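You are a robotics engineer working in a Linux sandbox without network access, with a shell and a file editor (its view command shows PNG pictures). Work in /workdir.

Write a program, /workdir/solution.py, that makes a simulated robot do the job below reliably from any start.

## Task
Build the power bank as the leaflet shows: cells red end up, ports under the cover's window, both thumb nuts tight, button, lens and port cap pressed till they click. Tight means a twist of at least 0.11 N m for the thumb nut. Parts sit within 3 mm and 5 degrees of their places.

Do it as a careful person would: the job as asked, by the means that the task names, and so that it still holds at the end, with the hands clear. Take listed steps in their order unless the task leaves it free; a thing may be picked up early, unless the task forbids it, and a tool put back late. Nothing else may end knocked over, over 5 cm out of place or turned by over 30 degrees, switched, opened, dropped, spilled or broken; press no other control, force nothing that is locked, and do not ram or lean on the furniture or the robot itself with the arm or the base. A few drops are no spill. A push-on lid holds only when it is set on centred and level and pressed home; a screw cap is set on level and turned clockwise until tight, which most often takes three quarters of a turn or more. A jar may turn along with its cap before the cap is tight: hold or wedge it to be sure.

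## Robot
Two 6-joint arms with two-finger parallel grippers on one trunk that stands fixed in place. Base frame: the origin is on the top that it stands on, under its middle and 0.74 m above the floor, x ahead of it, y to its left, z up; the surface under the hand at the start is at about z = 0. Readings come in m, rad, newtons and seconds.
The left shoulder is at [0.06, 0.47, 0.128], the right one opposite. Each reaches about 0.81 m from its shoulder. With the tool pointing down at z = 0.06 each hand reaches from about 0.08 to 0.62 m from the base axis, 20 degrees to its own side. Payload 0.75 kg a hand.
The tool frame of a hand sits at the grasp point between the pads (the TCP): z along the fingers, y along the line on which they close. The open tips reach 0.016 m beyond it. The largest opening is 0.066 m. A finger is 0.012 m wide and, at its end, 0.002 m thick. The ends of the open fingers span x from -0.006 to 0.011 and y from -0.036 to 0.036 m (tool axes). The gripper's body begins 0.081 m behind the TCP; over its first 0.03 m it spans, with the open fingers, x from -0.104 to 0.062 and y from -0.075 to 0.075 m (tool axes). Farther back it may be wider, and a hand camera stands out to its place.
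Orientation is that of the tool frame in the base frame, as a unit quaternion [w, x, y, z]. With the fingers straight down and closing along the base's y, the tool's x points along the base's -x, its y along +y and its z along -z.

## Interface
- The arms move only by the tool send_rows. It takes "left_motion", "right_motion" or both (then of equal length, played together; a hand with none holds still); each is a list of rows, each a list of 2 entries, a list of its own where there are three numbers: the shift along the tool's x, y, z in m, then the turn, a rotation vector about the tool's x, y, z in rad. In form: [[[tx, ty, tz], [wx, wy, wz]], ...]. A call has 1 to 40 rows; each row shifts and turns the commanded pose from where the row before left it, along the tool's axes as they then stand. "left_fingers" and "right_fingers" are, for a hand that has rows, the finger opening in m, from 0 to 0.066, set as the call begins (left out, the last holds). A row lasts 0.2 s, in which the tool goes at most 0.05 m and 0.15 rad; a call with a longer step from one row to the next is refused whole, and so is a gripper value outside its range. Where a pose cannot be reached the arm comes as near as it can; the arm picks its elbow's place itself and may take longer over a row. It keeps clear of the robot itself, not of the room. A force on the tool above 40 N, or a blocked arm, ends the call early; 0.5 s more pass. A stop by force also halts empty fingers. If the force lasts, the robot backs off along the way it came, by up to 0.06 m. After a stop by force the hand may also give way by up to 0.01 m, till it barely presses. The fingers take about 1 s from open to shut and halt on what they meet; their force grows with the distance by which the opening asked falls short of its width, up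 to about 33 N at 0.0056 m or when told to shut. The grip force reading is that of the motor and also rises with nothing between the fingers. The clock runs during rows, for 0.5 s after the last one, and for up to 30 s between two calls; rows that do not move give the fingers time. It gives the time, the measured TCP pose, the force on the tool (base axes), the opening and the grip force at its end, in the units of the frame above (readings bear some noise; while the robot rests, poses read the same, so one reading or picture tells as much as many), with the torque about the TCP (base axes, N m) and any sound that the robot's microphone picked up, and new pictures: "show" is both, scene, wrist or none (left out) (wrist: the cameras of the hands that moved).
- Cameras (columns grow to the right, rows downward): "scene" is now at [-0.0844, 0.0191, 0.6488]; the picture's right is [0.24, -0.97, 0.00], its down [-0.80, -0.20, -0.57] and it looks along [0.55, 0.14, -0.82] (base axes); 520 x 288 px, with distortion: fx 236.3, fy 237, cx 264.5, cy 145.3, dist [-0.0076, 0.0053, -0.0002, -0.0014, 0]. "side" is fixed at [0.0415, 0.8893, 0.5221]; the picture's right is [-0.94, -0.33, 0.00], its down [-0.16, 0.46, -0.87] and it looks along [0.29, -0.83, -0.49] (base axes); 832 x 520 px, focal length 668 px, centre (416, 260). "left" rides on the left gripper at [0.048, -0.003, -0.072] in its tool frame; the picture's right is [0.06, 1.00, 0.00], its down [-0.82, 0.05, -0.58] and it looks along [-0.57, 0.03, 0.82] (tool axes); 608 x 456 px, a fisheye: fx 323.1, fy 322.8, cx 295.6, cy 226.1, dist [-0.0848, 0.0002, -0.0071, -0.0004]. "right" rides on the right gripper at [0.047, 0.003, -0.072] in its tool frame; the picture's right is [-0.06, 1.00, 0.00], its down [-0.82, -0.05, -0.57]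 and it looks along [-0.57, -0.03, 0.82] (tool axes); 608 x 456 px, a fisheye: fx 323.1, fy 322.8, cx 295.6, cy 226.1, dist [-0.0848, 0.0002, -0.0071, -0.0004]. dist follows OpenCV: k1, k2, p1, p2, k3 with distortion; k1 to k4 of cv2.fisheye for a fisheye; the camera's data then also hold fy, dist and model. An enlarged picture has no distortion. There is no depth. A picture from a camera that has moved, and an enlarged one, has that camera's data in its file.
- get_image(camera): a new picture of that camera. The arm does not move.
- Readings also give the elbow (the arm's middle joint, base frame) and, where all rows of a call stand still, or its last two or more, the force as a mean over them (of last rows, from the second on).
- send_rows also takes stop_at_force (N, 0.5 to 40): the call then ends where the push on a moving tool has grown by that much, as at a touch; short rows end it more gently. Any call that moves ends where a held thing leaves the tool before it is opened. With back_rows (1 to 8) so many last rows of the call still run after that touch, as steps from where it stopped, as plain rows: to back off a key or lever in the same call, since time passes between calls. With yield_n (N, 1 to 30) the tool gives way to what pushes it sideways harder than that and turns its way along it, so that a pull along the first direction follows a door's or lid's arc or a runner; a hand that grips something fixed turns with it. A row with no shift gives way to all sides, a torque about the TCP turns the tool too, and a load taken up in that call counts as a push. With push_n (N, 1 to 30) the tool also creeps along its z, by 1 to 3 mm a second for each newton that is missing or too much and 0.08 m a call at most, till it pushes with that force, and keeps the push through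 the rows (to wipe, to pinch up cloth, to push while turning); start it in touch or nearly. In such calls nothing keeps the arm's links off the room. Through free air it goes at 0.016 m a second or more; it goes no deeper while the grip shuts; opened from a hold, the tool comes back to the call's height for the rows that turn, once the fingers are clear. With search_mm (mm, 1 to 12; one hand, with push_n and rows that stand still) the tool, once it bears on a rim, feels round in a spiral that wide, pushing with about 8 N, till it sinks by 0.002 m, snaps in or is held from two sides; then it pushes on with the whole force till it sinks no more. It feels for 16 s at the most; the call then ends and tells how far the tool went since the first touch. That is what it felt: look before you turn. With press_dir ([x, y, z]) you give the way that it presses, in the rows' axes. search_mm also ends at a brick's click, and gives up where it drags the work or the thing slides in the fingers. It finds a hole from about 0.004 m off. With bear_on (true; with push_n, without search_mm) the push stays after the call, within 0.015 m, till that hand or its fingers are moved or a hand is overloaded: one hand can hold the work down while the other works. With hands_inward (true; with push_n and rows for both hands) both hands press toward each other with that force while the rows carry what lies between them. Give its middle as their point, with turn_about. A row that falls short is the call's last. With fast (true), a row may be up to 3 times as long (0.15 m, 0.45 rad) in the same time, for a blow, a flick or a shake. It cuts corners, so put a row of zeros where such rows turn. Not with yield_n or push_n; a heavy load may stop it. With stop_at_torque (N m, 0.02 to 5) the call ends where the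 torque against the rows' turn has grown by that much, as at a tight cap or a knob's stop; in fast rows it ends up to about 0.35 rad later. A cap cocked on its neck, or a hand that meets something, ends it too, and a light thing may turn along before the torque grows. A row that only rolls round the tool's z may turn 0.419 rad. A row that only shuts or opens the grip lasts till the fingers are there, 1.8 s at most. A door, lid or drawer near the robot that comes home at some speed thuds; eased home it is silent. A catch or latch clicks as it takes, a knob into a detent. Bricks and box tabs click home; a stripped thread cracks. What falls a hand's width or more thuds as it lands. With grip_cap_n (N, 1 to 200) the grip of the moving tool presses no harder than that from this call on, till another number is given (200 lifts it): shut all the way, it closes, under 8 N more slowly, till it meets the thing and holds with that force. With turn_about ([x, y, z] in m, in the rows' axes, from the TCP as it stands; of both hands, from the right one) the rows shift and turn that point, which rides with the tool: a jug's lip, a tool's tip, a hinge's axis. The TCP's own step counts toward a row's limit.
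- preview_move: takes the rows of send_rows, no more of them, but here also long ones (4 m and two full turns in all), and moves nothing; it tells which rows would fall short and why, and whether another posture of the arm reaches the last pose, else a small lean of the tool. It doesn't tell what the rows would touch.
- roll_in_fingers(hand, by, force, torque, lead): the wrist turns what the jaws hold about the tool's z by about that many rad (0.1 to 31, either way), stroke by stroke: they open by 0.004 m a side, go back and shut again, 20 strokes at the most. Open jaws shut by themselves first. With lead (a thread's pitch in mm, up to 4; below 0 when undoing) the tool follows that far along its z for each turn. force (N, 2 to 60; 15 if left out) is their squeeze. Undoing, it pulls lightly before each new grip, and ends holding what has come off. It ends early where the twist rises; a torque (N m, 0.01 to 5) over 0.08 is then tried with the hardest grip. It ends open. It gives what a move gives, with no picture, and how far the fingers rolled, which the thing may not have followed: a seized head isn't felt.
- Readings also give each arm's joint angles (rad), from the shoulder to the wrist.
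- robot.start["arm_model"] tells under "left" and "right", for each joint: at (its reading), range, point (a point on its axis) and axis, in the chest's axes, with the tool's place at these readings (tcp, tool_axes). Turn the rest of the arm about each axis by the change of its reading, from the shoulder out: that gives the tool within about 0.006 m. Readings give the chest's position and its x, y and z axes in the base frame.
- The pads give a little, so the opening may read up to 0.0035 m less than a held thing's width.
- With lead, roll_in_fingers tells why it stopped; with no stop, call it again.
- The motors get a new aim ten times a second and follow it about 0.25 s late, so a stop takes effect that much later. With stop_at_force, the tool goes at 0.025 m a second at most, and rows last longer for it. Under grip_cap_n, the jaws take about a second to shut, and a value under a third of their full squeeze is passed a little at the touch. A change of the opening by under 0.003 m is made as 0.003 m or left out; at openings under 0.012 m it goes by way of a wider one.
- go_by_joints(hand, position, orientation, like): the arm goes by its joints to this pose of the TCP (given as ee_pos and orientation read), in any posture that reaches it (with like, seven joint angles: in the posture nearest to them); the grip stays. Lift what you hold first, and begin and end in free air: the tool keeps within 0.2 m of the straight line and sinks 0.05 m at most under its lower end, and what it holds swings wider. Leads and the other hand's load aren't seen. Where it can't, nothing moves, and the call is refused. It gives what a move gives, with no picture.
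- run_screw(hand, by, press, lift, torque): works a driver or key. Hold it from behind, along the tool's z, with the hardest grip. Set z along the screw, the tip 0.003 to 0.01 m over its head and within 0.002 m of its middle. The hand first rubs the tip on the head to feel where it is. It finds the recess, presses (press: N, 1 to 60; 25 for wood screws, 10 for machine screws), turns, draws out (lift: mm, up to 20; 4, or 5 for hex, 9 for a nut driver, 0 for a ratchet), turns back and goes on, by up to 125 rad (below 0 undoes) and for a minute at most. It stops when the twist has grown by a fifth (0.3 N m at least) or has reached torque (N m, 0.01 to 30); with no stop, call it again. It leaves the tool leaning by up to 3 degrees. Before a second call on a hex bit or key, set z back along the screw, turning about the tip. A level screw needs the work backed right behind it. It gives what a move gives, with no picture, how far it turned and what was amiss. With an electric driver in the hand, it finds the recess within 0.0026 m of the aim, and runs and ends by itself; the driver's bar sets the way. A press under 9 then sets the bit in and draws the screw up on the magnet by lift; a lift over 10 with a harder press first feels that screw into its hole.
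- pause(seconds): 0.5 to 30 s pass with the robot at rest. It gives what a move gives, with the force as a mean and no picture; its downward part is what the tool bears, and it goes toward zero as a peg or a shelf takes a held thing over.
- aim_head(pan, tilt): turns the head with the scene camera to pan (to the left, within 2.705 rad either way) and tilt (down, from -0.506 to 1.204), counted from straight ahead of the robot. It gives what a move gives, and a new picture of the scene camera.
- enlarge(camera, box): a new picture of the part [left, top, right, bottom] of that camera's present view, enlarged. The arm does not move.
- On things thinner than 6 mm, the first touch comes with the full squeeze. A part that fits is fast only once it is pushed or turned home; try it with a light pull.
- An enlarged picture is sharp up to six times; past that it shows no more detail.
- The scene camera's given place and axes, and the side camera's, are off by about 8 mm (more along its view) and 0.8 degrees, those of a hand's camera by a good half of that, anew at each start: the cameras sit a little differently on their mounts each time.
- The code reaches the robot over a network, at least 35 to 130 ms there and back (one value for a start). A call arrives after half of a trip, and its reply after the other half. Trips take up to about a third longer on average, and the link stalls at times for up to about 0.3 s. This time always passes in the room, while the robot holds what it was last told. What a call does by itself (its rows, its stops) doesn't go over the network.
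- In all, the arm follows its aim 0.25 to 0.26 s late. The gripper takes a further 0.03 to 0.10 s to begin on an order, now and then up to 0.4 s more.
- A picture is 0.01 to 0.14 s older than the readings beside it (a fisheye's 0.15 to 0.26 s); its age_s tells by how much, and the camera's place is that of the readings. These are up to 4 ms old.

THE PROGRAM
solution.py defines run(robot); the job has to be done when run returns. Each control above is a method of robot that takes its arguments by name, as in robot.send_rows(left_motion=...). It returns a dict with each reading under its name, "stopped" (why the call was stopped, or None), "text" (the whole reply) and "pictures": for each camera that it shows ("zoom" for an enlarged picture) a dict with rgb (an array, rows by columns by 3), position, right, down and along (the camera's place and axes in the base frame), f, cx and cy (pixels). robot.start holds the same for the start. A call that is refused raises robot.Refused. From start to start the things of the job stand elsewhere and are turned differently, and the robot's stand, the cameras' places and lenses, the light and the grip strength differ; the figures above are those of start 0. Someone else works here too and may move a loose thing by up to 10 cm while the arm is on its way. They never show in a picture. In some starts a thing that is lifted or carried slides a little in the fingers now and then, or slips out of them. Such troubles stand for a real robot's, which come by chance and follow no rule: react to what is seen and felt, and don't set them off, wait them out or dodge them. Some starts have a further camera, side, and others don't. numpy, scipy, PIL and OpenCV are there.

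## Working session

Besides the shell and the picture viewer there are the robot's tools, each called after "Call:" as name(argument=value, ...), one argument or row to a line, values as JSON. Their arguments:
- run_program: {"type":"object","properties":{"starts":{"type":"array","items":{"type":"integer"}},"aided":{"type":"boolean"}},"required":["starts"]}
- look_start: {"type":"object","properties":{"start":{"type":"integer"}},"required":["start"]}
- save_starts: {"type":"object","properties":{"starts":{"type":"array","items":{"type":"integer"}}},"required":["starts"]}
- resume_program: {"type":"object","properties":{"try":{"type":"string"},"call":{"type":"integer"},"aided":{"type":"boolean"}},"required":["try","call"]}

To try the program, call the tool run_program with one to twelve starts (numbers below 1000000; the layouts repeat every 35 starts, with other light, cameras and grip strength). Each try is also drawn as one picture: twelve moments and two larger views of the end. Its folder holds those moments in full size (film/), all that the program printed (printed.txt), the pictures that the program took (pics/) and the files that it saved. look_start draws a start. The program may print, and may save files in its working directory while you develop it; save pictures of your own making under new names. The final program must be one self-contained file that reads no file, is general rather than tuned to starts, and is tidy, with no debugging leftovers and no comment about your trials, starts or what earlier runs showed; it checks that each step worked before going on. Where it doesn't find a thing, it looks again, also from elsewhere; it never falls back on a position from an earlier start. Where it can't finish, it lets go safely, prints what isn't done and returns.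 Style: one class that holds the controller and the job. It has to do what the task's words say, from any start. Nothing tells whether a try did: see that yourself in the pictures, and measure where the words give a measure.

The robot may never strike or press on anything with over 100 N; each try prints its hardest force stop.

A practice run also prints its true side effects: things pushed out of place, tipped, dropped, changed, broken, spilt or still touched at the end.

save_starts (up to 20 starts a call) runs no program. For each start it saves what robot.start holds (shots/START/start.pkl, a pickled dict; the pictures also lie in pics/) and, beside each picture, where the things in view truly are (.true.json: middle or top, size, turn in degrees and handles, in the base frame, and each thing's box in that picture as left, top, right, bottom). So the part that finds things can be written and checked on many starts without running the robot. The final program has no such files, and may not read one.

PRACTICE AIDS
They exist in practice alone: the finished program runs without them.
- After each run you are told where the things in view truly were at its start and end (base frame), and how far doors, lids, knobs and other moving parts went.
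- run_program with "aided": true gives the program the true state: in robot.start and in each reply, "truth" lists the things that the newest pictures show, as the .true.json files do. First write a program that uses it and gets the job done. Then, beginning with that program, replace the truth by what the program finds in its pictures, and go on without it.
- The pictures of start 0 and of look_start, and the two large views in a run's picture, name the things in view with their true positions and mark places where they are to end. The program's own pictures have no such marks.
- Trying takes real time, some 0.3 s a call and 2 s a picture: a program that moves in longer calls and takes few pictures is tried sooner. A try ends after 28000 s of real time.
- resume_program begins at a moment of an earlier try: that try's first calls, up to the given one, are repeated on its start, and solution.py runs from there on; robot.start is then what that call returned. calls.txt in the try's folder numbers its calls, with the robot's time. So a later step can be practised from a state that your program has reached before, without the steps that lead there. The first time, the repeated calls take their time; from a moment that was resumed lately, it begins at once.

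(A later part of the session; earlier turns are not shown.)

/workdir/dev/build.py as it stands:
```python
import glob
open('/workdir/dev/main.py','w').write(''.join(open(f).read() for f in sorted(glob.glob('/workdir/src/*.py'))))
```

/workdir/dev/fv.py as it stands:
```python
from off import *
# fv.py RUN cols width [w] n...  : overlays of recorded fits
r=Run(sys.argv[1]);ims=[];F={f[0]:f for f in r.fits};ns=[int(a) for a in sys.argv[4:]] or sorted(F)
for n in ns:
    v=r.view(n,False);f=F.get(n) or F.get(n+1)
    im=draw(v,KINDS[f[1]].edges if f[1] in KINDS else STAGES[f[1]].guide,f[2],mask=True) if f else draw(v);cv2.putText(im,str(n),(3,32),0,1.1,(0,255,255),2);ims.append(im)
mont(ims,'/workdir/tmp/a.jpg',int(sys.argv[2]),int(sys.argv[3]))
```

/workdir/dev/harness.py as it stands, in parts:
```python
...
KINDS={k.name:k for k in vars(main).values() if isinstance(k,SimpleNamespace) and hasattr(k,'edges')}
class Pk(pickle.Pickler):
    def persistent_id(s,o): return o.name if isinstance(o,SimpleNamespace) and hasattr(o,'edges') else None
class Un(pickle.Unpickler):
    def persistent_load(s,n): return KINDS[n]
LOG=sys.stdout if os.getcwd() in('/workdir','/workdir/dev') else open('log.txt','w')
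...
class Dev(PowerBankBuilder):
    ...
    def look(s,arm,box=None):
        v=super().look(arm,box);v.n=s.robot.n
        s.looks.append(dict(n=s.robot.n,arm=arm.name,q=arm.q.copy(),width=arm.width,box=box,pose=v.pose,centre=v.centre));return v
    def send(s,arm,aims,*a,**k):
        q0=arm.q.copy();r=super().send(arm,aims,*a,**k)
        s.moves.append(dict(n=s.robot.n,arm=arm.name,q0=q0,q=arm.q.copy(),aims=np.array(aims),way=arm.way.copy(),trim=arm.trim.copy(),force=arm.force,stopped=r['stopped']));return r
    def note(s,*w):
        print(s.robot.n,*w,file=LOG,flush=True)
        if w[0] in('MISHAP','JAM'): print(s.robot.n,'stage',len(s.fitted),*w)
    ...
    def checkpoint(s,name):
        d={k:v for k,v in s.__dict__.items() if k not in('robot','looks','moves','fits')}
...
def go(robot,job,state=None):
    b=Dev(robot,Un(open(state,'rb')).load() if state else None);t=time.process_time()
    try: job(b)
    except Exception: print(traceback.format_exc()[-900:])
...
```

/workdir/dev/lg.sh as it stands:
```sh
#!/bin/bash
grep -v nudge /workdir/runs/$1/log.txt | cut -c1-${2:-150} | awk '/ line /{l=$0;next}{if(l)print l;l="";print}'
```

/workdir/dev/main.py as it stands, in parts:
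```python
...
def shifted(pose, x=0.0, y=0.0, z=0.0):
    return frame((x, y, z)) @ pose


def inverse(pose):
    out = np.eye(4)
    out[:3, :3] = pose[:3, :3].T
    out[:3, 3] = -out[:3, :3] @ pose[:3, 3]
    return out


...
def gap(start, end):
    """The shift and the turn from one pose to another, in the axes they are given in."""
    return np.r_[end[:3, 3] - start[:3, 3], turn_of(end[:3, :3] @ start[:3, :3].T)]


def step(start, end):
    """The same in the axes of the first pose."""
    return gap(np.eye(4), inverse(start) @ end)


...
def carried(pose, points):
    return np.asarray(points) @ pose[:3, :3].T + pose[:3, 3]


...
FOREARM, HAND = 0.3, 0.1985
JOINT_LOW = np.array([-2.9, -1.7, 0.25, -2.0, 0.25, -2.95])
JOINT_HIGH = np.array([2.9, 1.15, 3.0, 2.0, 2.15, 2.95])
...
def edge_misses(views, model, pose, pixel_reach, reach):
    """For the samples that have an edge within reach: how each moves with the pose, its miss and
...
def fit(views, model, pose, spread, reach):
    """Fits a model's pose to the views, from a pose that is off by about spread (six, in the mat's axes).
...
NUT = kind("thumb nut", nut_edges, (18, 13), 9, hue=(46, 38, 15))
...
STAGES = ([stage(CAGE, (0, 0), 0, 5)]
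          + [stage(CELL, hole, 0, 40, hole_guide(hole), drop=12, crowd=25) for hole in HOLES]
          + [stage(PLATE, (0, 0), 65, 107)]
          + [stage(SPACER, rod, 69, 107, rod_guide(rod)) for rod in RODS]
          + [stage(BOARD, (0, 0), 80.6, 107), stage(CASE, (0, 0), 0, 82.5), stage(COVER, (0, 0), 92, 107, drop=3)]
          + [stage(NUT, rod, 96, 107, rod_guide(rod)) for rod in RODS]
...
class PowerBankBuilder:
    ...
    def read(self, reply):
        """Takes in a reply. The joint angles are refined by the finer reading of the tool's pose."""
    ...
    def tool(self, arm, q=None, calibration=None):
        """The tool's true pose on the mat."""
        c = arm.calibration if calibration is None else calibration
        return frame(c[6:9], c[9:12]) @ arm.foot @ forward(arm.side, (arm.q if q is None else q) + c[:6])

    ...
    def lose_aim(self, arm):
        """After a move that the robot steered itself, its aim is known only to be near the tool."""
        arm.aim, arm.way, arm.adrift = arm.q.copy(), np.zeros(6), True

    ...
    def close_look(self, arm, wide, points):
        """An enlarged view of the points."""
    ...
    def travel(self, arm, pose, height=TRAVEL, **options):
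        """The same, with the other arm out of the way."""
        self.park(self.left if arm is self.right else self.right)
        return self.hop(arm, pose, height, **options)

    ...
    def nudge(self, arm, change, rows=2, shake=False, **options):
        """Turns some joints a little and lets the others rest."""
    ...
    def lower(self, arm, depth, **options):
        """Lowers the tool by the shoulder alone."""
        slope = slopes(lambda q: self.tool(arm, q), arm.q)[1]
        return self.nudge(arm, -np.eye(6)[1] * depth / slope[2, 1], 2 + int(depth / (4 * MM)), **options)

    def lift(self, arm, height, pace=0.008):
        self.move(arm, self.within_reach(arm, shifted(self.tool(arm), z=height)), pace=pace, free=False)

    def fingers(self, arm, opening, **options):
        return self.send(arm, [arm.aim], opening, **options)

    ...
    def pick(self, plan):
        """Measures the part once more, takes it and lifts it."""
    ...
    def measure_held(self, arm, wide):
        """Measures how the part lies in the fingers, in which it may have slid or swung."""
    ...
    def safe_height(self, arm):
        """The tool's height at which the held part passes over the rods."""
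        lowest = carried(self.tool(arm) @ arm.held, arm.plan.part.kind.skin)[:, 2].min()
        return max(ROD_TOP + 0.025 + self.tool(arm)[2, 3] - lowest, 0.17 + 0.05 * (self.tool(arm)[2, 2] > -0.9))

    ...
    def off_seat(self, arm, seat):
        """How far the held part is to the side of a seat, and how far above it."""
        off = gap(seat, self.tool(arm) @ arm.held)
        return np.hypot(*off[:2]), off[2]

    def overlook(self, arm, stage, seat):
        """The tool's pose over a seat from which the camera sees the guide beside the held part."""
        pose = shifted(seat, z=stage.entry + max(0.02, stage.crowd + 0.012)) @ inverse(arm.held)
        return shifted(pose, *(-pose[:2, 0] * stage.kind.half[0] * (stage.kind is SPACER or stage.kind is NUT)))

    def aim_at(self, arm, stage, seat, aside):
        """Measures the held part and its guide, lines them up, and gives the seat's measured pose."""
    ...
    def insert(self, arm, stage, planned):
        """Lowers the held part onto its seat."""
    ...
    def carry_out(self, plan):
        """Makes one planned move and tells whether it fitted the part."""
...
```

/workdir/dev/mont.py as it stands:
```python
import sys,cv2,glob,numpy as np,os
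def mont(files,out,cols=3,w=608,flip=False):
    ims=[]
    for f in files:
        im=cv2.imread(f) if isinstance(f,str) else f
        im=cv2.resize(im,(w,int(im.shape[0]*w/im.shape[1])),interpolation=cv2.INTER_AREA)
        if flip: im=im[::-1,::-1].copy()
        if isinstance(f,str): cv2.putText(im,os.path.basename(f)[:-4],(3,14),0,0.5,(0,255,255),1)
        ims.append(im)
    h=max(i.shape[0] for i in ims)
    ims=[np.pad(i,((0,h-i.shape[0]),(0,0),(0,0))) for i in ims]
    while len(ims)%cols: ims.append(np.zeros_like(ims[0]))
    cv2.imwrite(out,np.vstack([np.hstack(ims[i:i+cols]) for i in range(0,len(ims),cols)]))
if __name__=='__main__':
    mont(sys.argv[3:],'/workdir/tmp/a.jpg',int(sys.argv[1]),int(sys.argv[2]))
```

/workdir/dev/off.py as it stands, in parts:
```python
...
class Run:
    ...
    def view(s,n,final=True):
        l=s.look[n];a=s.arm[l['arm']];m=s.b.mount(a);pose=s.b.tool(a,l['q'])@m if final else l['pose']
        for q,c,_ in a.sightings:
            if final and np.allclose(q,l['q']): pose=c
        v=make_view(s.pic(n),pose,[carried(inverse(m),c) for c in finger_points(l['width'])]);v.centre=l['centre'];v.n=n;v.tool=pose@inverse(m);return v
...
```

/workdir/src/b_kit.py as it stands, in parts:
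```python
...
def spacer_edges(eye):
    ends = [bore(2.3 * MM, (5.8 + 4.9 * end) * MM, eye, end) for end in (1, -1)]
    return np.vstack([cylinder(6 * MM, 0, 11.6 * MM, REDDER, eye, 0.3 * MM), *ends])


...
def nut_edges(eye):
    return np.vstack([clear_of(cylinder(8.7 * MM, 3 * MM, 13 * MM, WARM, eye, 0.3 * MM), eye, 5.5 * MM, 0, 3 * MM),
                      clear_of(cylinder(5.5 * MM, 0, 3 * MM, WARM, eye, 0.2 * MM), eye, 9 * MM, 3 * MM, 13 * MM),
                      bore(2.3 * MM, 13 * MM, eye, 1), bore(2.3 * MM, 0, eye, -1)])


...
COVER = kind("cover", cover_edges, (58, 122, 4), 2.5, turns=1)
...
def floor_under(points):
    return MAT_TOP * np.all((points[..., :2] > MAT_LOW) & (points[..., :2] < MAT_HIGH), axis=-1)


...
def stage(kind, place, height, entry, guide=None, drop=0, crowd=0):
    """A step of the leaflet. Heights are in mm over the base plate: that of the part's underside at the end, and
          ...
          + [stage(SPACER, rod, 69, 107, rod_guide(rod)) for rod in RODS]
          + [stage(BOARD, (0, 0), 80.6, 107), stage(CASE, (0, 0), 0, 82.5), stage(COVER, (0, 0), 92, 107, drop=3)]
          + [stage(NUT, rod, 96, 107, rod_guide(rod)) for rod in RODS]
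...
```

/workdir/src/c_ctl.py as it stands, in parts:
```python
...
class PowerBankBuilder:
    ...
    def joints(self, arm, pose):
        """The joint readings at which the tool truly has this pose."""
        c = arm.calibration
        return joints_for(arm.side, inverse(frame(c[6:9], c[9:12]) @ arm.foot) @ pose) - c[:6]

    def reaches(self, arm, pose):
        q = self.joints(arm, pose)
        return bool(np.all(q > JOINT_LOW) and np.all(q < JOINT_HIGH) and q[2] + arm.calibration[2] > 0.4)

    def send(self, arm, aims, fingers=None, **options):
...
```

```bash
cd /workdir && dev/lg.sh 027_start13 200 | awk '$1>=505 && $1<=530' | head -30; echo; dev/lg.sh 027_start12 | awk '$1>=672 && $1<=704' ; echo; dev/lg.sh 027_start12 | awk '$1>=812'
```

```text
507 rods [-0.28  0.45  0.42  0.    0.    5.1 ] 1.0
507 inspect spacer [-0.19 -0.58  0.91  2.93 -3.45  0.  ] 0.65
507   level [np.float64(-55.7)]
507   level [np.float64(1.8)]
507 PLAN left spacer shift 1.8 alpha 50 [207.1  -58.45   5.93] [411.4  290.     9.43] tilts 40 36
511 measure spacer [ -1.07  -0.01   0.32  -0.01   5.37 -15.35] 1.0 1.0
520 line 7 [0.61 9.14 0.09] 39.7
521 at grip [ 36.86   1.51 -44.85  -9.66   5.74 -32.41]
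522 shut 0.0 23.6 [ 37.14   1.76 -44.77 -10.61   7.13 -37.57]
522 MISHAP the fingers did not close on it

675 measure cover [ 0.57  0.24 -0.88  0.1  -3.57 -6.79] 0.99 0.99
680 line 3 [0.13 0.09 0.01] -1.9
681 at grip [  1.56  -0.37   0.7  -10.21   1.07   1.57]
682 shut 0.0567 33.1 [ 1.9  -0.84  1.71 -4.43  5.74  2.36]
687 held cover [ 0.15 -0.89  0.04 -1.84 13.53 -1.44] 0.93 from plan [ 0.14 -1.99  2.39 -1.73 13.55 -1.46]
690 line 1 [-0.3   0.23 -0.14] -0.7
691 in [-0.22 -0.44 -5.43 11.33 -6.64 -4.87] [-0.9  1.5  3.8]
692 down [ 0.57 -1.28  3.78 -6.91 -0.05  5.44] [ 1.2 -1.1 13.9] 0.0567
692 JAM
697 held cover [ 0.    0.44  0.   -2.8  -0.19 -0.69] 0.92 from plan [ 0.15 -1.55  2.39 -4.53 13.4  -2.12]
700 line 1 [ 0.41 -0.15  0.06] 1.1
701 in [ 0.69 -0.6  -7.1   6.72  7.72  1.84] [-4.   4.5  0.9]
702 down [ 0.76 -0.69  4.12 -4.83 -5.7   0.5 ] [ 7.7 -9.1  3.7] 0.0567
702 JAM

== 0: call 162 clock 235 cpu 22
== 1: call 189 clock 274 cpu 22
== 2: call 219 clock 316 cpu 23
== 3: call 250 clock 359 cpu 25
== 4: call 278 clock 397 cpu 26
== 5: call 306 clock 433 cpu 27
== 6: call 336 clock 471 cpu 28
== 7: call 364 clock 506 cpu 28
== 8: call 392 clock 540 cpu 29
== 9: call 420 clock 577 cpu 29
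== 10: call 446 clock 615 cpu 30
== 11: call 493 clock 692 cpu 42
== 12: call 617 clock 890 cpu 63
== 13: call 644 clock 929 cpu 64
== 14: call 671 clock 970 cpu 64
816 held cover [ 0.15  0.33 -2.8  20.12 -8.34 -5.19] 0.9 from plan [ 0.16  0.77 -0.99 19.98 -8.71 -5.12]
822 line 4 [-0.2   0.63 -0.05] 1.0
823 in [ 0.12 -0.03 -4.77  1.98 11.1  -0.62] [-2.6  2.7  1.8]
824 down [ 0.03 -0.33  0.82  4.31 -4.53 -0.31] [1.7 0.3 5.1] 0.0567
830 rods [ 0.43 -0.15  0.51  0.    0.    9.98] 0.98
830 inspect cover [-0.46 -0.41  0.36  0.42  5.19  2.36] 0.99
== 15: call 830 clock 1171 cpu 73
```

```bash
cd /workdir/dev && python3 - <<'E'
from off import *
r=Run('027_start13')
for c in r.calls:
    if c[0] in(508,512,513): print(c[0],c[1],[l for l in c[3]['text'].split('\n') if not l.startswith(('right_','chest','head pan','left_ft','left_gr'))])
print([ (a.name,a.foot[:3,3]) for a in r.arms])
E
cd ..; cat > solution.py <<'E'
import sys; sys.path.insert(0,'/workdir/dev')
from harness import *
def job(b):
    st=STAGES[15];L=b.left
    plan=b.plan(st)
    while plan.stage is None: b.carry_out(plan);plan=b.plan(st)
    b.pick(plan);seat=plan.end
    b.travel(L,b.overlook(L,st,seat),b.safe_height(L));b.checkpoint('hover')
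    seat=b.aim_at(L,st,seat,(0,0));mouth=shifted(seat,z=st.entry)
    for i in range(4):
        b.lower(L,.004 if i else b.off_seat(L,mouth)[1]+.002);b.note('low',1000*gap(seat,b.tool(L)@L.held),L.force)
    b.measure_held(L,b.look(L))
    for i in range(4):
        r=b.read(b.robot.roll_in_fingers(hand='left',by=12,force=15,torque=.15,lead=.7));b.lose_aim(L);b.note('rolled',1000*gap(seat,b.tool(L)@L.held),L.q,L.force)
        w=b.look(L);b.close_look(L,w,carried(seat,NUT.skin*1.8))
        if 'twist' in r['text'] or r['stopped']: break
def run(robot): go(robot,job,'/workdir/runs/027_start0/ck_15.pkl')
E
grep "== 15" runs/027_start0/log.txt
```

```text
508 send_rows ['clock: 781.5', 'left_ee_pos: [0.1796, -0.0092, 0.0797]', 'left_orientation: [0.013, 0.948, 0.033, 0.316]', 'left_joint angles: [1.571, 0.529, 0.0, 1.447, -0.686, 1.248, -1.25]', 'left_elbow: [0.06, 0.267, 0.3571]', "left hand out of reach, approached as far as the arm can: row 30 (row 30: the arm would meet the robot's body; short by 0.022 m and 0.0 rad)", "left joints allow a turn about the tool's z of: [1.745, -4.189]"]
512 send_rows ['clock: 783.8', 'left_ee_pos: [0.1797, -0.009, 0.0789]', 'left_orientation: [0.012, 0.948, 0.032, 0.316]', 'left_joint angles: [1.571, 0.529, 0.0, 1.449, -0.686, 1.248, -1.25]', 'left_elbow: [0.06, 0.267, 0.3571]', "left hand out of reach, approached as far as the arm can: row 1 (row 1: the arm would meet the robot's body; short by 0.017 m and 0.035 rad)", "left joints allow a turn about the tool's z of: [1.745, -4.189]"]
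513 send_rows ['clock: 785.6', 'left_ee_pos: [0.1794, -0.0102, 0.0787]', 'left_orientation: [0.016, 0.948, 0.033, 0.316]', 'left_joint angles: [1.573, 0.529, 0.0, 1.45, -0.689, 1.239, -1.244]', 'left_elbow: [0.06, 0.267, 0.3571]', "left joints allow a turn about the tool's z of: [1.745, -4.189]"]
[('left', array([-0.01, -0.05,  0.  ])), ('right', array([-0.01, -0.05,  0.  ]))]
== 15: call 600 clock 853 cpu 36
```

Call:
resume_program(
  try="027_start0",
  call=600,
)

```text
start 0: the program crashed; ended at 912 s after 32 calls; force stops 0; side effects: bank nut1 is still touched; picture: runs/028_start0/film.png
truly, at the start (base frame, m): cell cage middle [0.456, 0.183, 0.028], turned -122.0 degrees; cell middle [0.264, 0.478, 0.041], turned 172.0 degrees; cell middle [0.248, 0.39, 0.041], turned -90.0 degrees; cell middle [0.248, 0.34, 0.041], turned -90.0 degrees; cell middle [0.248, 0.29, 0.041], turned -90.0 degrees; cell middle [0.3, 0.44, 0.041], turned -90.0 degrees; cell middle [0.3, 0.39, 0.041], turned -90.0 degrees; cell middle [0.3, 0.34, 0.041], turned -90.0 degrees; cell middle [0.3, 0.29, 0.041], turned -90.0 degrees; contact plate middle [0.251, 0.01, 0.022], turned -90.0 degrees; spacer middle [0.325, -0.149, 0.006], turned -97.0 degrees; spacer middle [0.215, -0.084, 0.014], turned 175.0 degrees; charger board middle [0.331, 0.01, 0.026], turned -90.0 degrees; orange case middle [0.413, 0.405, 0.054], turned -90.0 degrees; top cover middle [0.418, 0.01, 0.026], turned -90.0 degrees; thumb nut middle [0.241, -0.15, 0.009], turned -64.0 degrees
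truly, at the end (base frame, m): cell cage middle [0.308, 0.169, 0.036], turned -90.0 degrees; cell middle [0.319, 0.179, 0.048], turned 79.0 degrees; cell middle [0.297, 0.138, 0.048], turned -77.0 degrees; cell middle [0.298, 0.159, 0.048], turned -101.0 degrees; cell middle [0.297, 0.201, 0.048], turned -154.0 degrees; cell middle [0.318, 0.201, 0.048], turned 167.0 degrees; cell middle [0.319, 0.137, 0.048], turned 169.0 degrees; cell middle [0.318, 0.158, 0.048], turned -146.0 degrees; cell middle [0.298, 0.18, 0.048], turned -103.0 degrees; contact plate middle [0.308, 0.17, 0.083], turned -90.0 degrees; spacer middle [0.308, 0.118, 0.091], turned -134.0 degrees; spacer middle [0.307, 0.221, 0.091], turned -37.0 degrees; charger board middle [0.307, 0.169, 0.103], turned -89.0 degrees; orange case middle [0.307, 0.169, 0.062], turned -90.0 degrees; top cover middle [0.307, 0.169, 0.113], turned -90.0 degrees; thumb nut middle [0.241, -0.15, 0.009], turned -64.0 degrees
Traceback (most recent call last):
  File "/workdir/dev/harness.py", line 51, in go
    try: job(b)
         ~~~^^^
  File "solution.py", line 8, in job
    b.travel(L,b.overlook(L,st,seat),b.safe_height(L));b.checkpoint('hover')
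                                                       ~~~~~~~~~~~~^^^^^^^^^
  File "/workdir/dev/harness.py", line 46, in checkpoint
    Pk(open(f'ck_{name}.pkl','wb')).dump((s.robot.n,d));print(f'== {name}: call {s.robot.n} clock {s.robot.clock:.0f} cpu {time.process_time():.0f}',file=LOG,flush=True)
    ~~~~~~~~~~~~~~~~~~~~~~~~~~~~~~~~~~~~^^^^^^^^^^^^^^^
AttributeError: Can't get local object 'rod_guide.<locals>.<lambda>'

Traceback (most recent call last):
  File "solution.py", line 17, in run
    def run(robot): go(robot,job,'/workdir/runs/027_start0/ck_15.pkl')
                    ~~^^^^^^^^^^^^^^^^^^^^^^^^^^^^^^^^^^^^^^^^^^^^^^^^
  File "/workdir/dev/harness.py", line 53, in go
    finally: b.dump();print('fitted %d cpu %.1f clock %.0f calls %d'%(len(b.fitted),time.process_time()-t,b.robot.clock,b.robot.n))
             ~~~~~~^^
  File "/workdir/dev/harness.py", line 48, in dump
    Pk(open('dev.pkl','wb')).dump(dict(looks=s.looks,moves=s.moves,fits=s.fits,arms=s.arms,calls=s.robot.log,parts=getattr(s,'parts',[])))
    ~~~~~~~~~~~~~~~~~~~~~~~~~~~~~^^^^^^^^^^^^^^^^^^^^^^^^^^^^^^^^^^^^^^^^^^^^^^^^^^^^^^^^^^^^^^^^^^^^^^^^^^^^^^^^^^^^^^^^^^^^^^^^^^^^^^^^^
AttributeError: Can't get local object 'rod_guide.<locals>.<lambda>'
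```

```bash
cd /workdir && python3 - <<'E'
p='dev/harness.py';s=open(p).read()
s=s.replace("def persistent_id(s,o): return o.name if isinstance(o,SimpleNamespace) and hasattr(o,'edges') else None","def persistent_id(s,o): return None if not isinstance(o,SimpleNamespace) else o.name if hasattr(o,'edges') else [x is o for x in STAGES].index(True) if hasattr(o,'entry') else None")
s=s.replace("def persistent_load(s,n): return KINDS[n]","def persistent_load(s,n): return KINDS[n] if n in KINDS else STAGES[n]")
open(p,'w').write(s)
p='src/c_ctl.py';s=open(p).read()
s=s.replace('''        q = self.joints(arm, pose)
        return bool(np.all(q > JOINT_LOW) and np.all(q < JOINT_HIGH) and q[2] + arm.calibration[2] > 0.4)''','''        q = self.joints(arm, pose)
        from_trunk = np.linalg.norm(carried(inverse(arm.foot) @ pose, [(0, 0, -HAND), (-0.1, 0, -0.1), (0.06, 0, -0.1)])[:, :2], axis=1)
        return bool(np.all(q > JOINT_LOW) and np.all(q < JOINT_HIGH) and q[2] + arm.calibration[2] > 0.4 and from_trunk.min() > 0.105)''')
open(p,'w').write(s)
p='src/b_kit.py';s=open(p).read()
s=s.replace("stage(COVER, (0, 0), 92, 107, drop=3)","stage(COVER, (0, 0), 92, 107, drop=7.5)")
open(p,'w').write(s)
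E
python3 dev/build.py
```

```text
(no output)
```

Call:
resume_program(
  try="027_start0",
  call=600,
)

```text
start 0: the program ran to its end; ended at 1007 s after 51 calls; force stops 0; side effects: bank top is still touched; bank nut1 is still touched; picture: runs/029_start0/film.png
truly, at the start (base frame, m): cell cage middle [0.456, 0.183, 0.028], turned -122.0 degrees; cell middle [0.264, 0.478, 0.041], turned 172.0 degrees; cell middle [0.248, 0.39, 0.041], turned -90.0 degrees; cell middle [0.248, 0.34, 0.041], turned -90.0 degrees; cell middle [0.248, 0.29, 0.041], turned -90.0 degrees; cell middle [0.3, 0.44, 0.041], turned -90.0 degrees; cell middle [0.3, 0.39, 0.041], turned -90.0 degrees; cell middle [0.3, 0.34, 0.041], turned -90.0 degrees; cell middle [0.3, 0.29, 0.041], turned -90.0 degrees; contact plate middle [0.251, 0.01, 0.022], turned -90.0 degrees; spacer middle [0.325, -0.149, 0.006], turned -97.0 degrees; spacer middle [0.215, -0.084, 0.014], turned 175.0 degrees; charger board middle [0.331, 0.01, 0.026], turned -90.0 degrees; orange case middle [0.413, 0.405, 0.054], turned -90.0 degrees; top cover middle [0.418, 0.01, 0.026], turned -90.0 degrees; thumb nut middle [0.241, -0.15, 0.009], turned -64.0 degrees
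truly, at the end (base frame, m): charger board middle [0.303, 0.169, 0.104], turned -90.0 degrees; orange case middle [0.305, 0.17, 0.063], turned -90.0 degrees; top cover middle [0.302, 0.169, 0.115], turned -90.0 degrees; thumb nut middle [0.241, -0.15, 0.009], turned -64.0 degrees; thumb nut middle [0.302, 0.221, 0.124], turned 80.0 degrees; button cap middle [0.431, -0.092, 0.014], turned -90.0 degrees; torch lens middle [0.431, 0.108, 0.014], turned -90.0 degrees; port cap middle [0.376, 0.161, 0.016], turned 149.0 degrees; foot plate middle [0.305, 0.169, 0.067], turned -90.0 degrees; power bank work board middle [0.343, 0.17, 0.012], turned -90.0 degrees; small flat plug middle [0.366, -0.432, 0.004], turned -90.0 degrees; white charging lead middle [0.267, -0.458, 0.002]; wide plug middle [0.367, -0.36, 0.005], turned -90.0 degrees; wide plug middle [0.367, -0.484, 0.005], turned -90.0 degrees; black charging lead middle [0.267, -0.334, 0.002]; round pin plug middle [0.37, -0.308, 0.005], turned -90.0 degrees
fitted 15 cpu 11.9 clock 1006 calls 651
```

```bash
cd /workdir && dev/lg.sh 029_start0 420 | tail -32; cd dev; python3 fv.py 029_start0 4 400 630 631 638 641 644 647 650 651
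```

```text
600   level [np.float64(-999.6), np.float64(-999.6)]
600   level [np.float64(0.8), np.float64(4.9)]
600 PLAN right thumb nut shift 4.9 alpha 0 [ 423.09 -135.18    8.  ] [290.  10.   8.] tilts 0 0
605 measure thumb nut [-0.29  0.33  0.49  0.52  4.07 -0.7 ] 1.0 0.73
608 line 1 [ 0.23  0.67 -0.01] -0.7
609 at grip [-0.22  0.68  1.59  1.68  0.48  1.39]
610 shut 0.0167 33.0 [-0.1   0.74  1.96  2.27  1.85  1.45]
615 held thumb nut [-0.28  0.67 -0.01 19.1  19.31  0.06] 0.79 from plan [  0.67   0.37   1.95  19.31 -19.09   0.01]
618 line 1 [0.8  0.15 0.  ] 0.2
619 set [ 0.04  0.55  0.84  9.65 -7.77  2.66] [-10.5 -18.8   4.3]
621   level [np.float64(-999.6), np.float64(5.0)]
626 measure thumb nut [ 1.43  0.14  0.36  5.29 -1.27 -0.98] 0.97 0.78
628 line 0 [ 0.19 -0.5  -0.  ] 0.5
629 at grip [-1.53  0.4   0.52 -1.63 -4.13  1.05]
630 shut 0.0167 32.8 [-1.24  0.52  0.69 -1.88 -2.38  1.73]
== hover: call 632 clock 913 cpu 12
635 held thumb nut [-0.65  0.98  1.09 12.42  9.7   0.03] 0.94 from plan [ 0.24  2.42  1.78 15.63 -2.01  0.  ]
636 guide [ 0.64 -0.5   0.02  0.    0.   -3.34] 1.0 24
641 line 3 [-0.14 -0.47  0.03] -1.4
642 low [ 0.31  0.17 11.28 -9.57 -0.57  5.3 ] [-7.1  8.2  4. ]
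643 low [ 0.17  0.21 10.64 -8.35  1.64  6.21] [-5.3  5.6  8.7]
644 low [ 0.29  0.32 10.21 -7.05  2.13  6.14] [-5.4  5.8  7.8]
645 low [0.54 0.78 6.8  0.68 7.65 6.07] [-5.   5.6  2.6]
648 held thumb nut [-0.36  0.36  0.32 23.   17.36 -0.17] 0.98 from plan [ 0.25  2.93  2.11 44.14 -6.19 -0.01]
  [649] stopped: the grip shut on nothing
649 TEXT {} clock: 1006.5 | fingers rolled: 2.653 | strokes: 4 | stopped: the grip shut on nothing
649 rolled [   4.71    1.59   -2.68   44.33   24.09 -913.4 ] [ 0.76  0.05  1.84  0.03  1.27 -0.9 ] [ 3.5 -1.8  4.2]Traceback (most recent call last):
  File "/workdir/dev/fv.py", line 5, in <module>
    v=r.view(n,False);f=F.get(n) or F.get(n+1)
  File "/workdir/dev/off.py", line 14, in view
    l=s.look[n];a=s.arm[l['arm']];m=s.b.mount(a);pose=s.b.tool(a,l['q'])@m if final else l['pose']
      ~~~~~~^^^
KeyError: 630
```

```bash
cd /workdir/dev; python3 fv.py 029_start0 3 500 635 636 647 648 650 651
```

```text
(no output)
```

View /workdir/tmp/a.jpg

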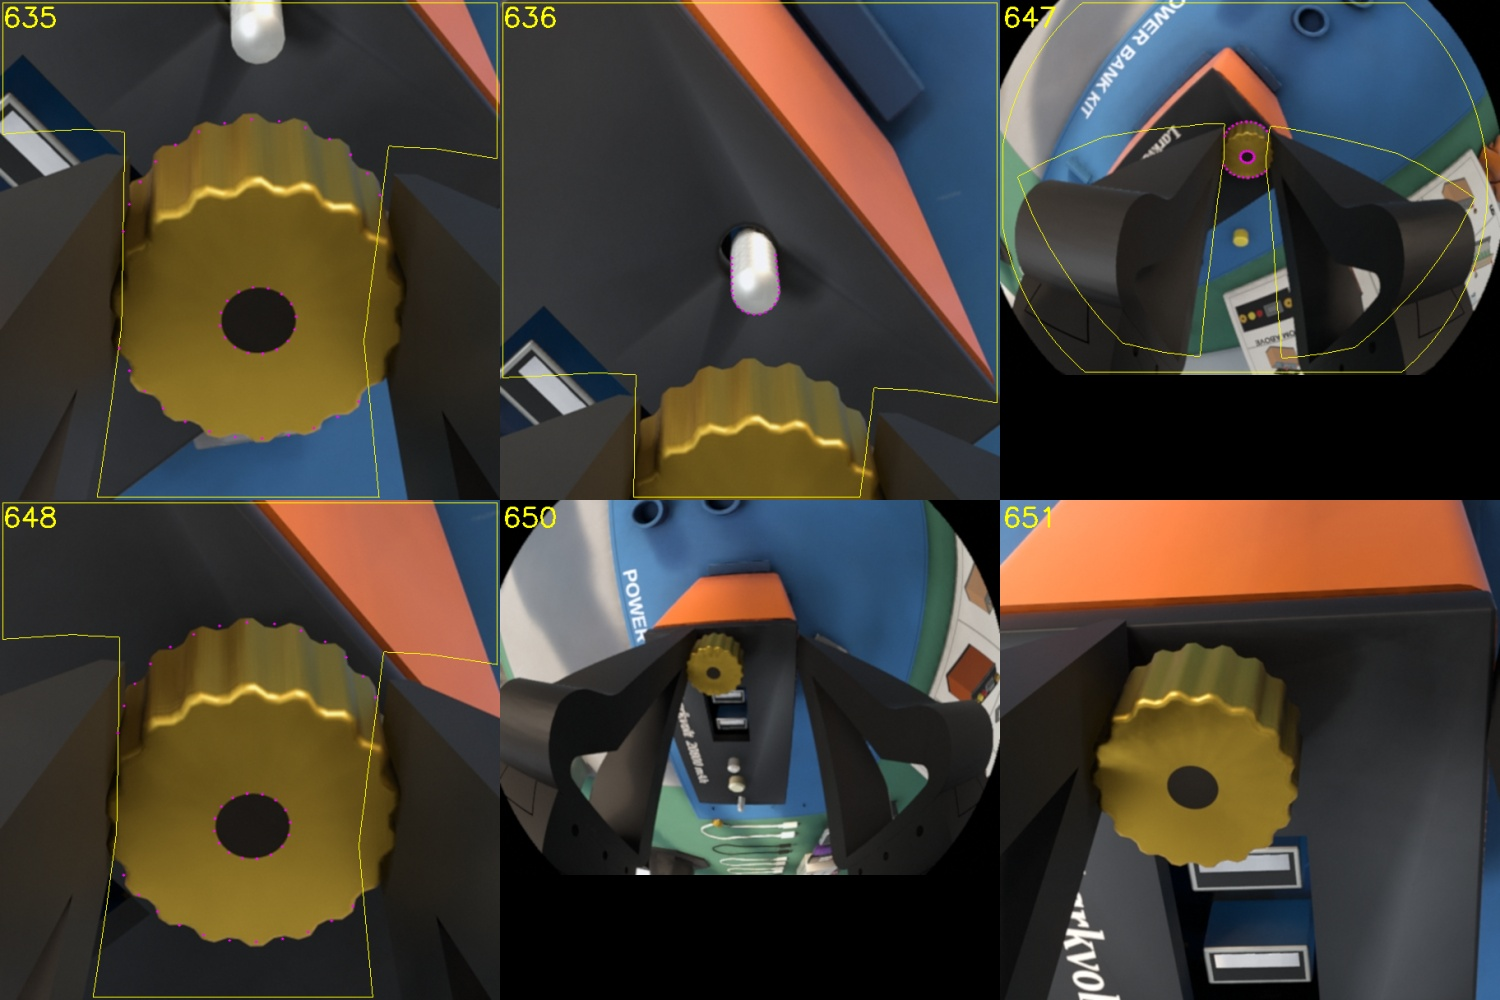

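```bash
cd /workdir; ls runs/029_start0/film; tail -12 runs/029_start0/calls.txt; cd dev; python3 - <<'E'
from off import *
r=Run('029_start0')
for c in r.calls:
    if c[0] in(645,649): print(c[0],c[1],[l for l in c[3]['text'].split('\n') if not l.startswith(('right_','chest','head pan'))])
for m in r.moves[-6:]: print(m['n'],1000*(m['aims'][-1]-m['q']))
E
```

```text
00_853s.png
01_853s.png
02_901s.png
03_901s.png
04_901s.png
05_901s.png
06_1006s.png
07_1006s.png
08_1006s.png
09_1006s.png
10_1007s.png
11_1007s.png
640 920.7 s send_rows
641 922.5 s send_rows
642 923.9 s send_rows
643 925.3 s send_rows
644 926.6 s send_rows
645 928.0 s send_rows
646 929.1 s pause
647 929.1 s get_image
648 929.2 s enlarge
649 1006.5 s roll_in_fingers
650 1006.5 s get_image
651 1006.6 s enlarge
645 send_rows ['clock: 928.0', 'left_ee_pos: [0.3092, 0.2217, 0.1398]', 'left_orientation: [-0.006, 0.359, 0.933, -0.015]', 'left_ft_force: [-5.0, 5.6, 2.6]', 'left_ft_torque: [-0.15, -0.16, -0.01]', 'left_grip_width: 0.0167', 'left_grasp_force: 32.9', 'left_joint angles: [0.766, 0.017, 0.0, 1.848, 0.033, 1.276, 0.021]', 'left_elbow: [0.1068, 0.425, 0.427]', "left joints allow a turn about the tool's z of: [2.967, -2.967]"]
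649 roll_in_fingers ['clock: 1006.5', 'left_ee_pos: [0.3115, 0.2211, 0.1301]', 'left_orientation: [-0.011, 0.735, 0.677, -0.016]', 'left_ft_force: [3.5, -1.8, 4.2]', 'left_mean force: [3.83, -1.5, 3.91]', 'left_ft_torque: [0.07, 0.1, 0.08]', 'left_grip_width: 0.0372', 'left_grasp_force: 15.6', 'left_joint angles: [0.763, 0.049, 0.0, 1.845, 0.031, 1.272, -0.901]', 'left_elbow: [0.114, 0.419, 0.425]', 'fingers rolled: 2.653', 'strokes: 4', 'stopped: the grip shut on nothing']
640 [  0.03 -19.79 -14.13  -1.06  18.58   5.5 ]
641 [  0.83 -20.49 -13.98  -4.51  20.01   4.91]
642 [  1.4   -0.25 -13.28  -1.8   18.72   5.52]
643 [  1.62   3.14 -13.71  -2.5   18.13   5.04]
644 [  1.68   3.72 -13.63  -1.89  18.04   5.01]
645 [  2.08  -4.2  -14.33  -0.16  18.49   5.03]
```

View /workdir/runs/029_start0/film.png

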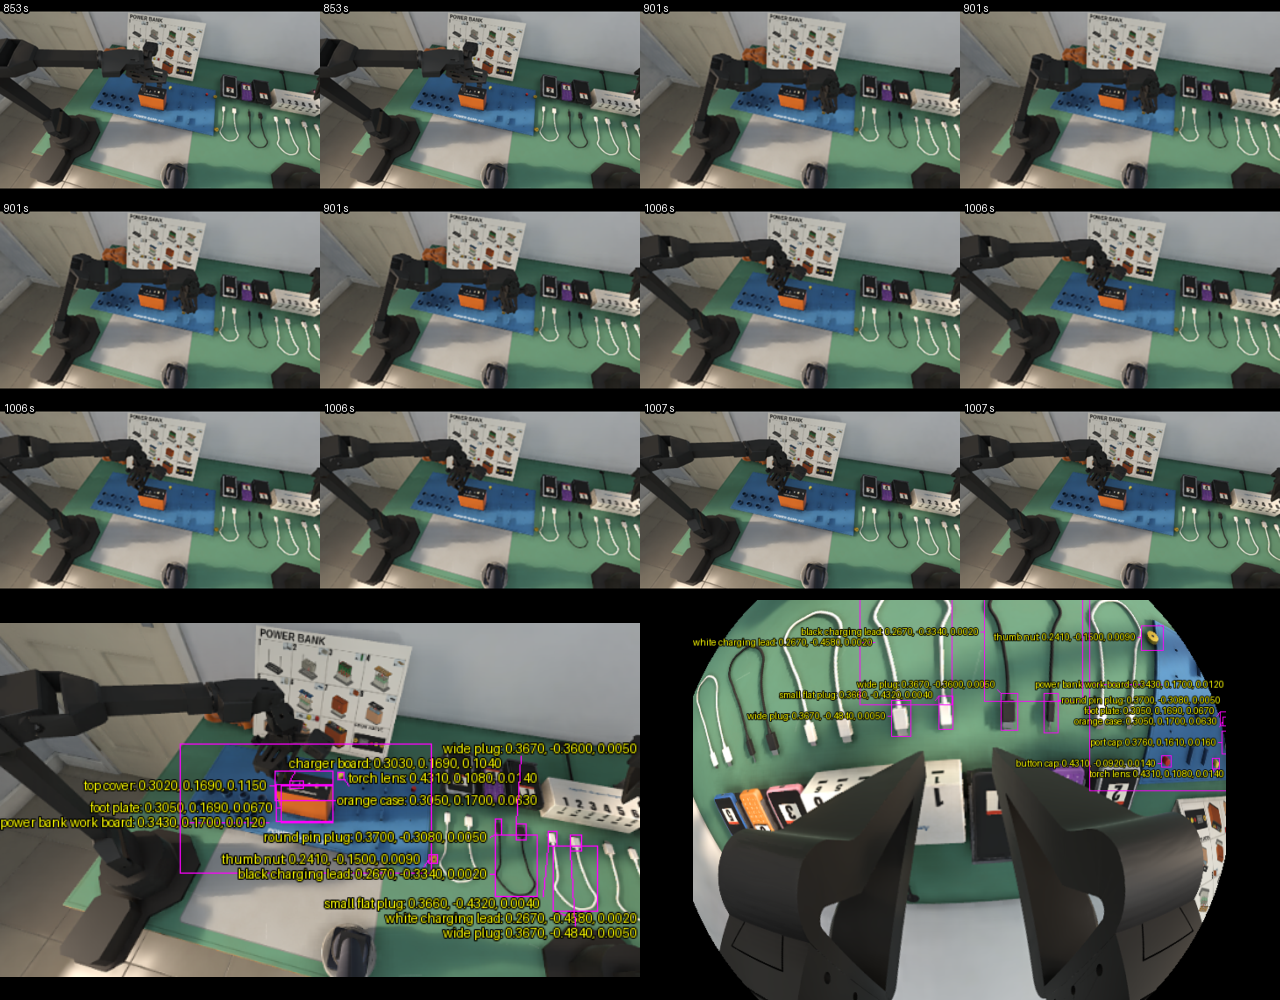

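```bash
cd /workdir/dev; cat > t21.py <<'E'
from off import *
# scale bias: z that the fit wants for parts standing at known height
for d in sys.argv[1:]:
    r=Run(d);L=open(r.d+'/log.txt').read().split('\n');ms={int(l.split()[0]) for l in L if ' measure ' in l}
    for n,k,pose,cam in r.fits:
        if n in ms and k in('thumb nut','spacer','cell') and pose[2,2]>.9:
            v=r.view(n,False);K=KINDS[k];out=[]
            z=floor_under(pose[:3,3]);
            f=fit([v],K.edges,pose,(.004,.004,.01,.001,.001,.01),.001)
            out.append('%.1f'%(1000*(f.pose[2,3]-z)))
            if k!='cell':
              ray=pose[:3,3]-v.pose[:3,3];p0=shifted(pose,*(ray*(z-pose[2,3])/ray[2]))
              for name,m in(('outer',lambda e:(lambda E:E[np.hypot(E[:,0],E[:,1])>.003])(K.edges(e))),('dot',lambda e:(lambda E:E[np.hypot(E[:,0],E[:,1])<.003])(K.edges(e)))):
                f=fit([v],m,p0,(.004,.004,1e-5,.001,.001,.01),.0005);rows,miss,w,t=edge_misses([v],m,f.pose,1,.0006)
                out.append('%s in %.2f sd %.2f at %s'%(name,np.median(miss)/v.focal[0]*np.linalg.norm(ray)*1000,miss.std()/v.focal[0]*np.linalg.norm(ray)*1000,1000*step(cam,f.pose)[:3]-1000*step(cam,p0)[:3]))
            print(d,n,k,*out)
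E
python3 t21.py 029_start0 027_start0 027_start18 027_start12 | cut -c1-170 | awk '/cell/{c=c" "$4;next}{print}END{print c}'
```

```text
029_start0 605 thumb nut 0.6 outer in -0.25 sd 0.27 at [ 0.02 -0.07 -0.05] dot in 0.01 sd 0.01 at [-0.01  0.04  0.03]
029_start0 626 thumb nut 2.5 outer in -0.16 sd 0.29 at [ 0.12 -0.07 -0.05] dot in 0.03 sd 0.01 at [-0.02  0.04  0.03]
027_start0 448 spacer 0.2 outer in -0.01 sd 0.01 at [-0. -0. -0.] dot in 0.08 sd 0.03 at [0.03 0.09 0.07]
027_start0 479 spacer 1.0 outer in -0.05 sd 0.04 at [ 0.   -0.05 -0.04] dot in 0.04 sd 0.12 at [0.   0.08 0.06]
027_start0 499 spacer 0.3 outer in -0.02 sd 0.09 at [-0.   -0.01 -0.01] dot in 0.07 sd 0.21 at [-0.01  0.12  0.09]
027_start18 495 spacer 1.0 outer in -0.05 sd 0.03 at [ 0.   -0.03 -0.02] dot in 0.05 sd 0.01 at [0.01 0.09 0.07]
027_start18 515 spacer 0.3 outer in -0.02 sd 0.01 at [ 0. -0. -0.] dot in 0.07 sd 0.02 at [-0.    0.08  0.06]
027_start18 544 spacer 1.0 outer in -0.06 sd 0.04 at [-0.   -0.04 -0.03] dot in 0.05 sd 0.05 at [0.01 0.09 0.07]
027_start18 565 spacer 0.1 outer in -0.01 sd 0.01 at [ 0. -0. -0.] dot in 0.08 sd 0.04 at [-0.05  0.08  0.06]
027_start12 451 spacer 1.2 outer in -0.06 sd 0.04 at [-0.   -0.05 -0.04] dot in 0.03 sd 0.05 at [-0.    0.09  0.06]
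027_start12 470 spacer 0.2 outer in -0.01 sd 0.01 at [-0.   -0.01 -0.  ] dot in 0.07 sd 0.02 at [0.   0.1  0.07]
027_start12 526 spacer 0.0 outer in 0.00 sd 0.00 at [0. 0. 0.] dot in nan sd nan at [0. 0. 0.]
027_start12 588 spacer -0.0 outer in -0.00 sd 0.01 at [-0. -0. -0.] dot in 0.08 sd 0.02 at [0.   0.08 0.03]
 1.8 1.4 1.4 0.8 1.7 1.8 1.3 1.2 0.6 1.1 0.9 1.1 1.2 0.7 0.9 1.0 0.9 2.2 1.9 1.8 0.9 1.8 1.9 1.6 1.2
numpy/_core/fromnumeric.py:3860: RuntimeWarning: Mean of empty slice.
  return _methods._mean(a, axis=axis, dtype=dtype,
numpy/_core/_methods.py:144: RuntimeWarning: invalid value encountered in scalar divide
  ret = ret.dtype.type(ret / rcount)
numpy/_core/_methods.py:222: RuntimeWarning: Degrees of freedom <= 0 for slice
  ret = _var(a, axis=axis, dtype=dtype, out=out, ddof=ddof,
numpy/_core/_methods.py:180: RuntimeWarning: invalid value encountered in divide
  arrmean = um.true_divide(arrmean, div, out=arrmean,
numpy/_core/_methods.py:214: RuntimeWarning: invalid value encountered in scalar divide
  ret = ret.dtype.type(ret / rcount)
```

```bash
cd /workdir; sed -i 's/cylinder(8.7 \* MM, 3 \* MM/cylinder(8.9 * MM, 3 * MM/; s/bore(2.3 \* MM, 13 \* MM, eye, 1), bore(2.3 \* MM, 0, eye, -1)/bore(2.28 * MM, 13 * MM, eye, 1), bore(2.28 * MM, 0, eye, -1)/; s/bore(2.3 \* MM, (5.8 + 4.9 \* end)/bore(2.23 * MM, (5.8 + 4.8 * end)/' src/b_kit.py; python3 dev/build.py
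cat > solution.py <<'E'
import sys; sys.path.insert(0,'/workdir/dev')
from harness import *
def job(b):
    st=STAGES[15];L=b.left
    plan=b.plan(st)
    while plan.stage is None: b.carry_out(plan);plan=b.plan(st)
    b.pick(plan);seat=plan.end
    b.travel(L,b.overlook(L,st,seat),b.safe_height(L))
    seat=b.aim_at(L,st,seat,(0,0));mouth=shifted(seat,z=st.entry)
    for i in range(4):
        b.lower(L,.003 if i else b.off_seat(L,mouth)[1]+.002);b.note('low',1000*gap(seat,b.tool(L)@H if i else b.tool(L)@L.held),L.force);H=L.held
    b.measure_held(L,b.look(L));H=L.held;L.held=None
    def roll(to):
        aim=L.aim.copy();aim[5]=to;r=b.send(L,[aim]);b.note('roll %.2f'%to,'tcp',1000*(b.tool(L)[:3,3]-seat[:3,3]),L.force,r['left_ft_torque'],'lag %.1f'%(1000*(L.aim[5]-L.q[5])),L.width,r['left_grasp_force']);return r
    def see():
        w=b.look(L);v=b.close_look(L,w,carried(shifted(seat,z=.003),NUT.skin*1.5));f=max((fit([v],NUT.edges,shifted(seat,z=z),(.0005,.0005,.004,.01,.01,.01),.002) for z in(0,.003,.006)),key=lambda f:f.share);b.note('nut',1000*gap(seat,f.pose),f.share);b.fits.append((b.robot.n,NUT.name,f.pose,v.pose))
    b.fingers(L,0,grip_cap_n=8)
    for k in range(4):
        for to in(1.4,0,-1.4,-2.7):
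            if to<L.aim[5]-.3: roll(to)
        b.fingers(L,.026);see()
        if k==0:
            b.nudge(L,np.zeros(6))
        roll(2.7);b.fingers(L,0,grip_cap_n=8)
    b.fingers(L,.026);b.lift(L,.04)
def run(robot): go(robot,job,'/workdir/runs/027_start0/ck_15.pkl')
E
```

```text
(no output)
```

Call:
resume_program(
  try="027_start0",
  call=600,
)

```text
start 0: the program ran to its end; ended at 964 s after 79 calls; force stops 0; side effects: none; picture: runs/030_start0/film.png
truly, at the start (base frame, m): cell cage middle [0.456, 0.183, 0.028], turned -122.0 degrees; cell middle [0.264, 0.478, 0.041], turned 172.0 degrees; cell middle [0.248, 0.39, 0.041], turned -90.0 degrees; cell middle [0.248, 0.34, 0.041], turned -90.0 degrees; cell middle [0.248, 0.29, 0.041], turned -90.0 degrees; cell middle [0.3, 0.44, 0.041], turned -90.0 degrees; cell middle [0.3, 0.39, 0.041], turned -90.0 degrees; cell middle [0.3, 0.34, 0.041], turned -90.0 degrees; cell middle [0.3, 0.29, 0.041], turned -90.0 degrees; contact plate middle [0.251, 0.01, 0.022], turned -90.0 degrees; spacer middle [0.325, -0.149, 0.006], turned -97.0 degrees; spacer middle [0.215, -0.084, 0.014], turned 175.0 degrees; charger board middle [0.331, 0.01, 0.026], turned -90.0 degrees; orange case middle [0.413, 0.405, 0.054], turned -90.0 degrees; top cover middle [0.418, 0.01, 0.026], turned -90.0 degrees; thumb nut middle [0.241, -0.15, 0.009], turned -64.0 degrees
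truly, at the end (base frame, m): charger board middle [0.307, 0.169, 0.103], turned -89.0 degrees; orange case middle [0.307, 0.169, 0.062], turned -90.0 degrees; top cover middle [0.307, 0.169, 0.113], turned -90.0 degrees; thumb nut middle [0.241, -0.15, 0.009], turned -64.0 degrees; thumb nut middle [0.307, 0.221, 0.124], turned 84.0 degrees; button cap middle [0.431, -0.092, 0.014], turned -90.0 degrees; torch lens middle [0.431, 0.108, 0.014], turned -90.0 degrees; port cap middle [0.376, 0.161, 0.016], turned 149.0 degrees; small flat plug middle [0.366, -0.432, 0.004], turned -90.0 degrees; white charging lead middle [0.267, -0.458, 0.002]; wide plug middle [0.367, -0.36, 0.005], turned -90.0 degrees; wide plug middle [0.367, -0.484, 0.005], turned -90.0 degrees; black charging lead middle [0.267, -0.334, 0.002]; round pin plug middle [0.37, -0.308, 0.005], turned -90.0 degrees; foot plate middle [0.307, 0.169, 0.065], turned -90.0 degrees; wide plug middle [0.367, -0.556, 0.005], turned -90.0 degrees
fitted 15 cpu 13.5 clock 964 calls 679
```

```bash
cd /workdir; dev/lg.sh 030_start0 200 | tail -n +14
```

```text
630 at grip [ 0.52  0.49  1.   -3.66  5.77  3.38]
631 shut 0.0163 32.9 [ 0.42  0.59  1.   -1.9   4.86  5.28]
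636 held thumb nut [ 0.29  0.15  0.26  3.86 -1.71 -0.01] 0.9 from plan [ 0.32 -0.58  1.25  1.52 -3.94 -0.  ]
637 guide [ 0.49 -0.34  0.02  0.    0.   -2.52] 1.0 24
642 line 3 [-0.03 -0.35  0.03] 0.5
643 low [ 0.82 -1.23 10.94 -7.79  0.23  6.43] [-7.3  5.6  5.2]
644 low [ 0.7  -1.17 10.93 -7.27  1.83  6.83] [-2.8  2.9  7.1]
645 low [ 0.7  -1.26 10.94 -7.4   1.8   6.75] [-5.2  5.6  5.7]
646 low [ 0.72 -1.28 10.95 -7.28  1.92  6.74] [-2.6  1.9  8. ]
649 held thumb nut [ 0.04 -0.04  0.05 -3.35 -3.4   0.02] 0.94 from plan [ 0.31 -0.63  1.29 -3.26 -3.94 -0.02]
651 roll -1.40 tcp [-0.04  0.32 28.41] [-0.9  0.8  4.1] [0.31, 0.17, -0.02] lag 1.0 0.0171 8.7
652 roll -2.70 tcp [ 0.28 -0.43 26.45] [-4.3  5.1 -2.6] [-0.29, -0.27, 0.03] lag 1.8 0.0171 8.4
656 nut [ 0.66 -0.73  6.34 -1.9  -4.7  -0.01] 0.8666666666666667
658 roll 2.70 tcp [-1.66 -1.69 26.17] [ 1.9 -0.2  0. ] [-0.12, 0.01, 0.03] lag 0.0 0.0258 0.0
663 nut [ -0.25  -0.78   6.47   4.04 -13.97   0.  ] 0.85
664 roll 2.70 tcp [-1.98 -1.66 26.16] [ 2.2 -1.3 -0.7] [-0.02, -0.09, 0.0] lag 0.0 0.0262 0.0
669 nut [ -0.51  -0.42   6.14   7.34 -11.22   0.01] 0.8333333333333334
670 roll 2.70 tcp [-2.64 -2.1  26.47] [ 1.4 -0.9 -1.3] [0.01, -0.13, -0.07] lag 0.0 0.0262 0.1
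675 nut [ -0.47  -0.56   5.86  10.01 -15.46   0.02] 0.8
676 roll 2.70 tcp [-3.11 -3.   26.62] [ 2.1 -0.2 -0.4] [-0.04, -0.1, 0.03] lag 0.0 0.0262 0.0
```

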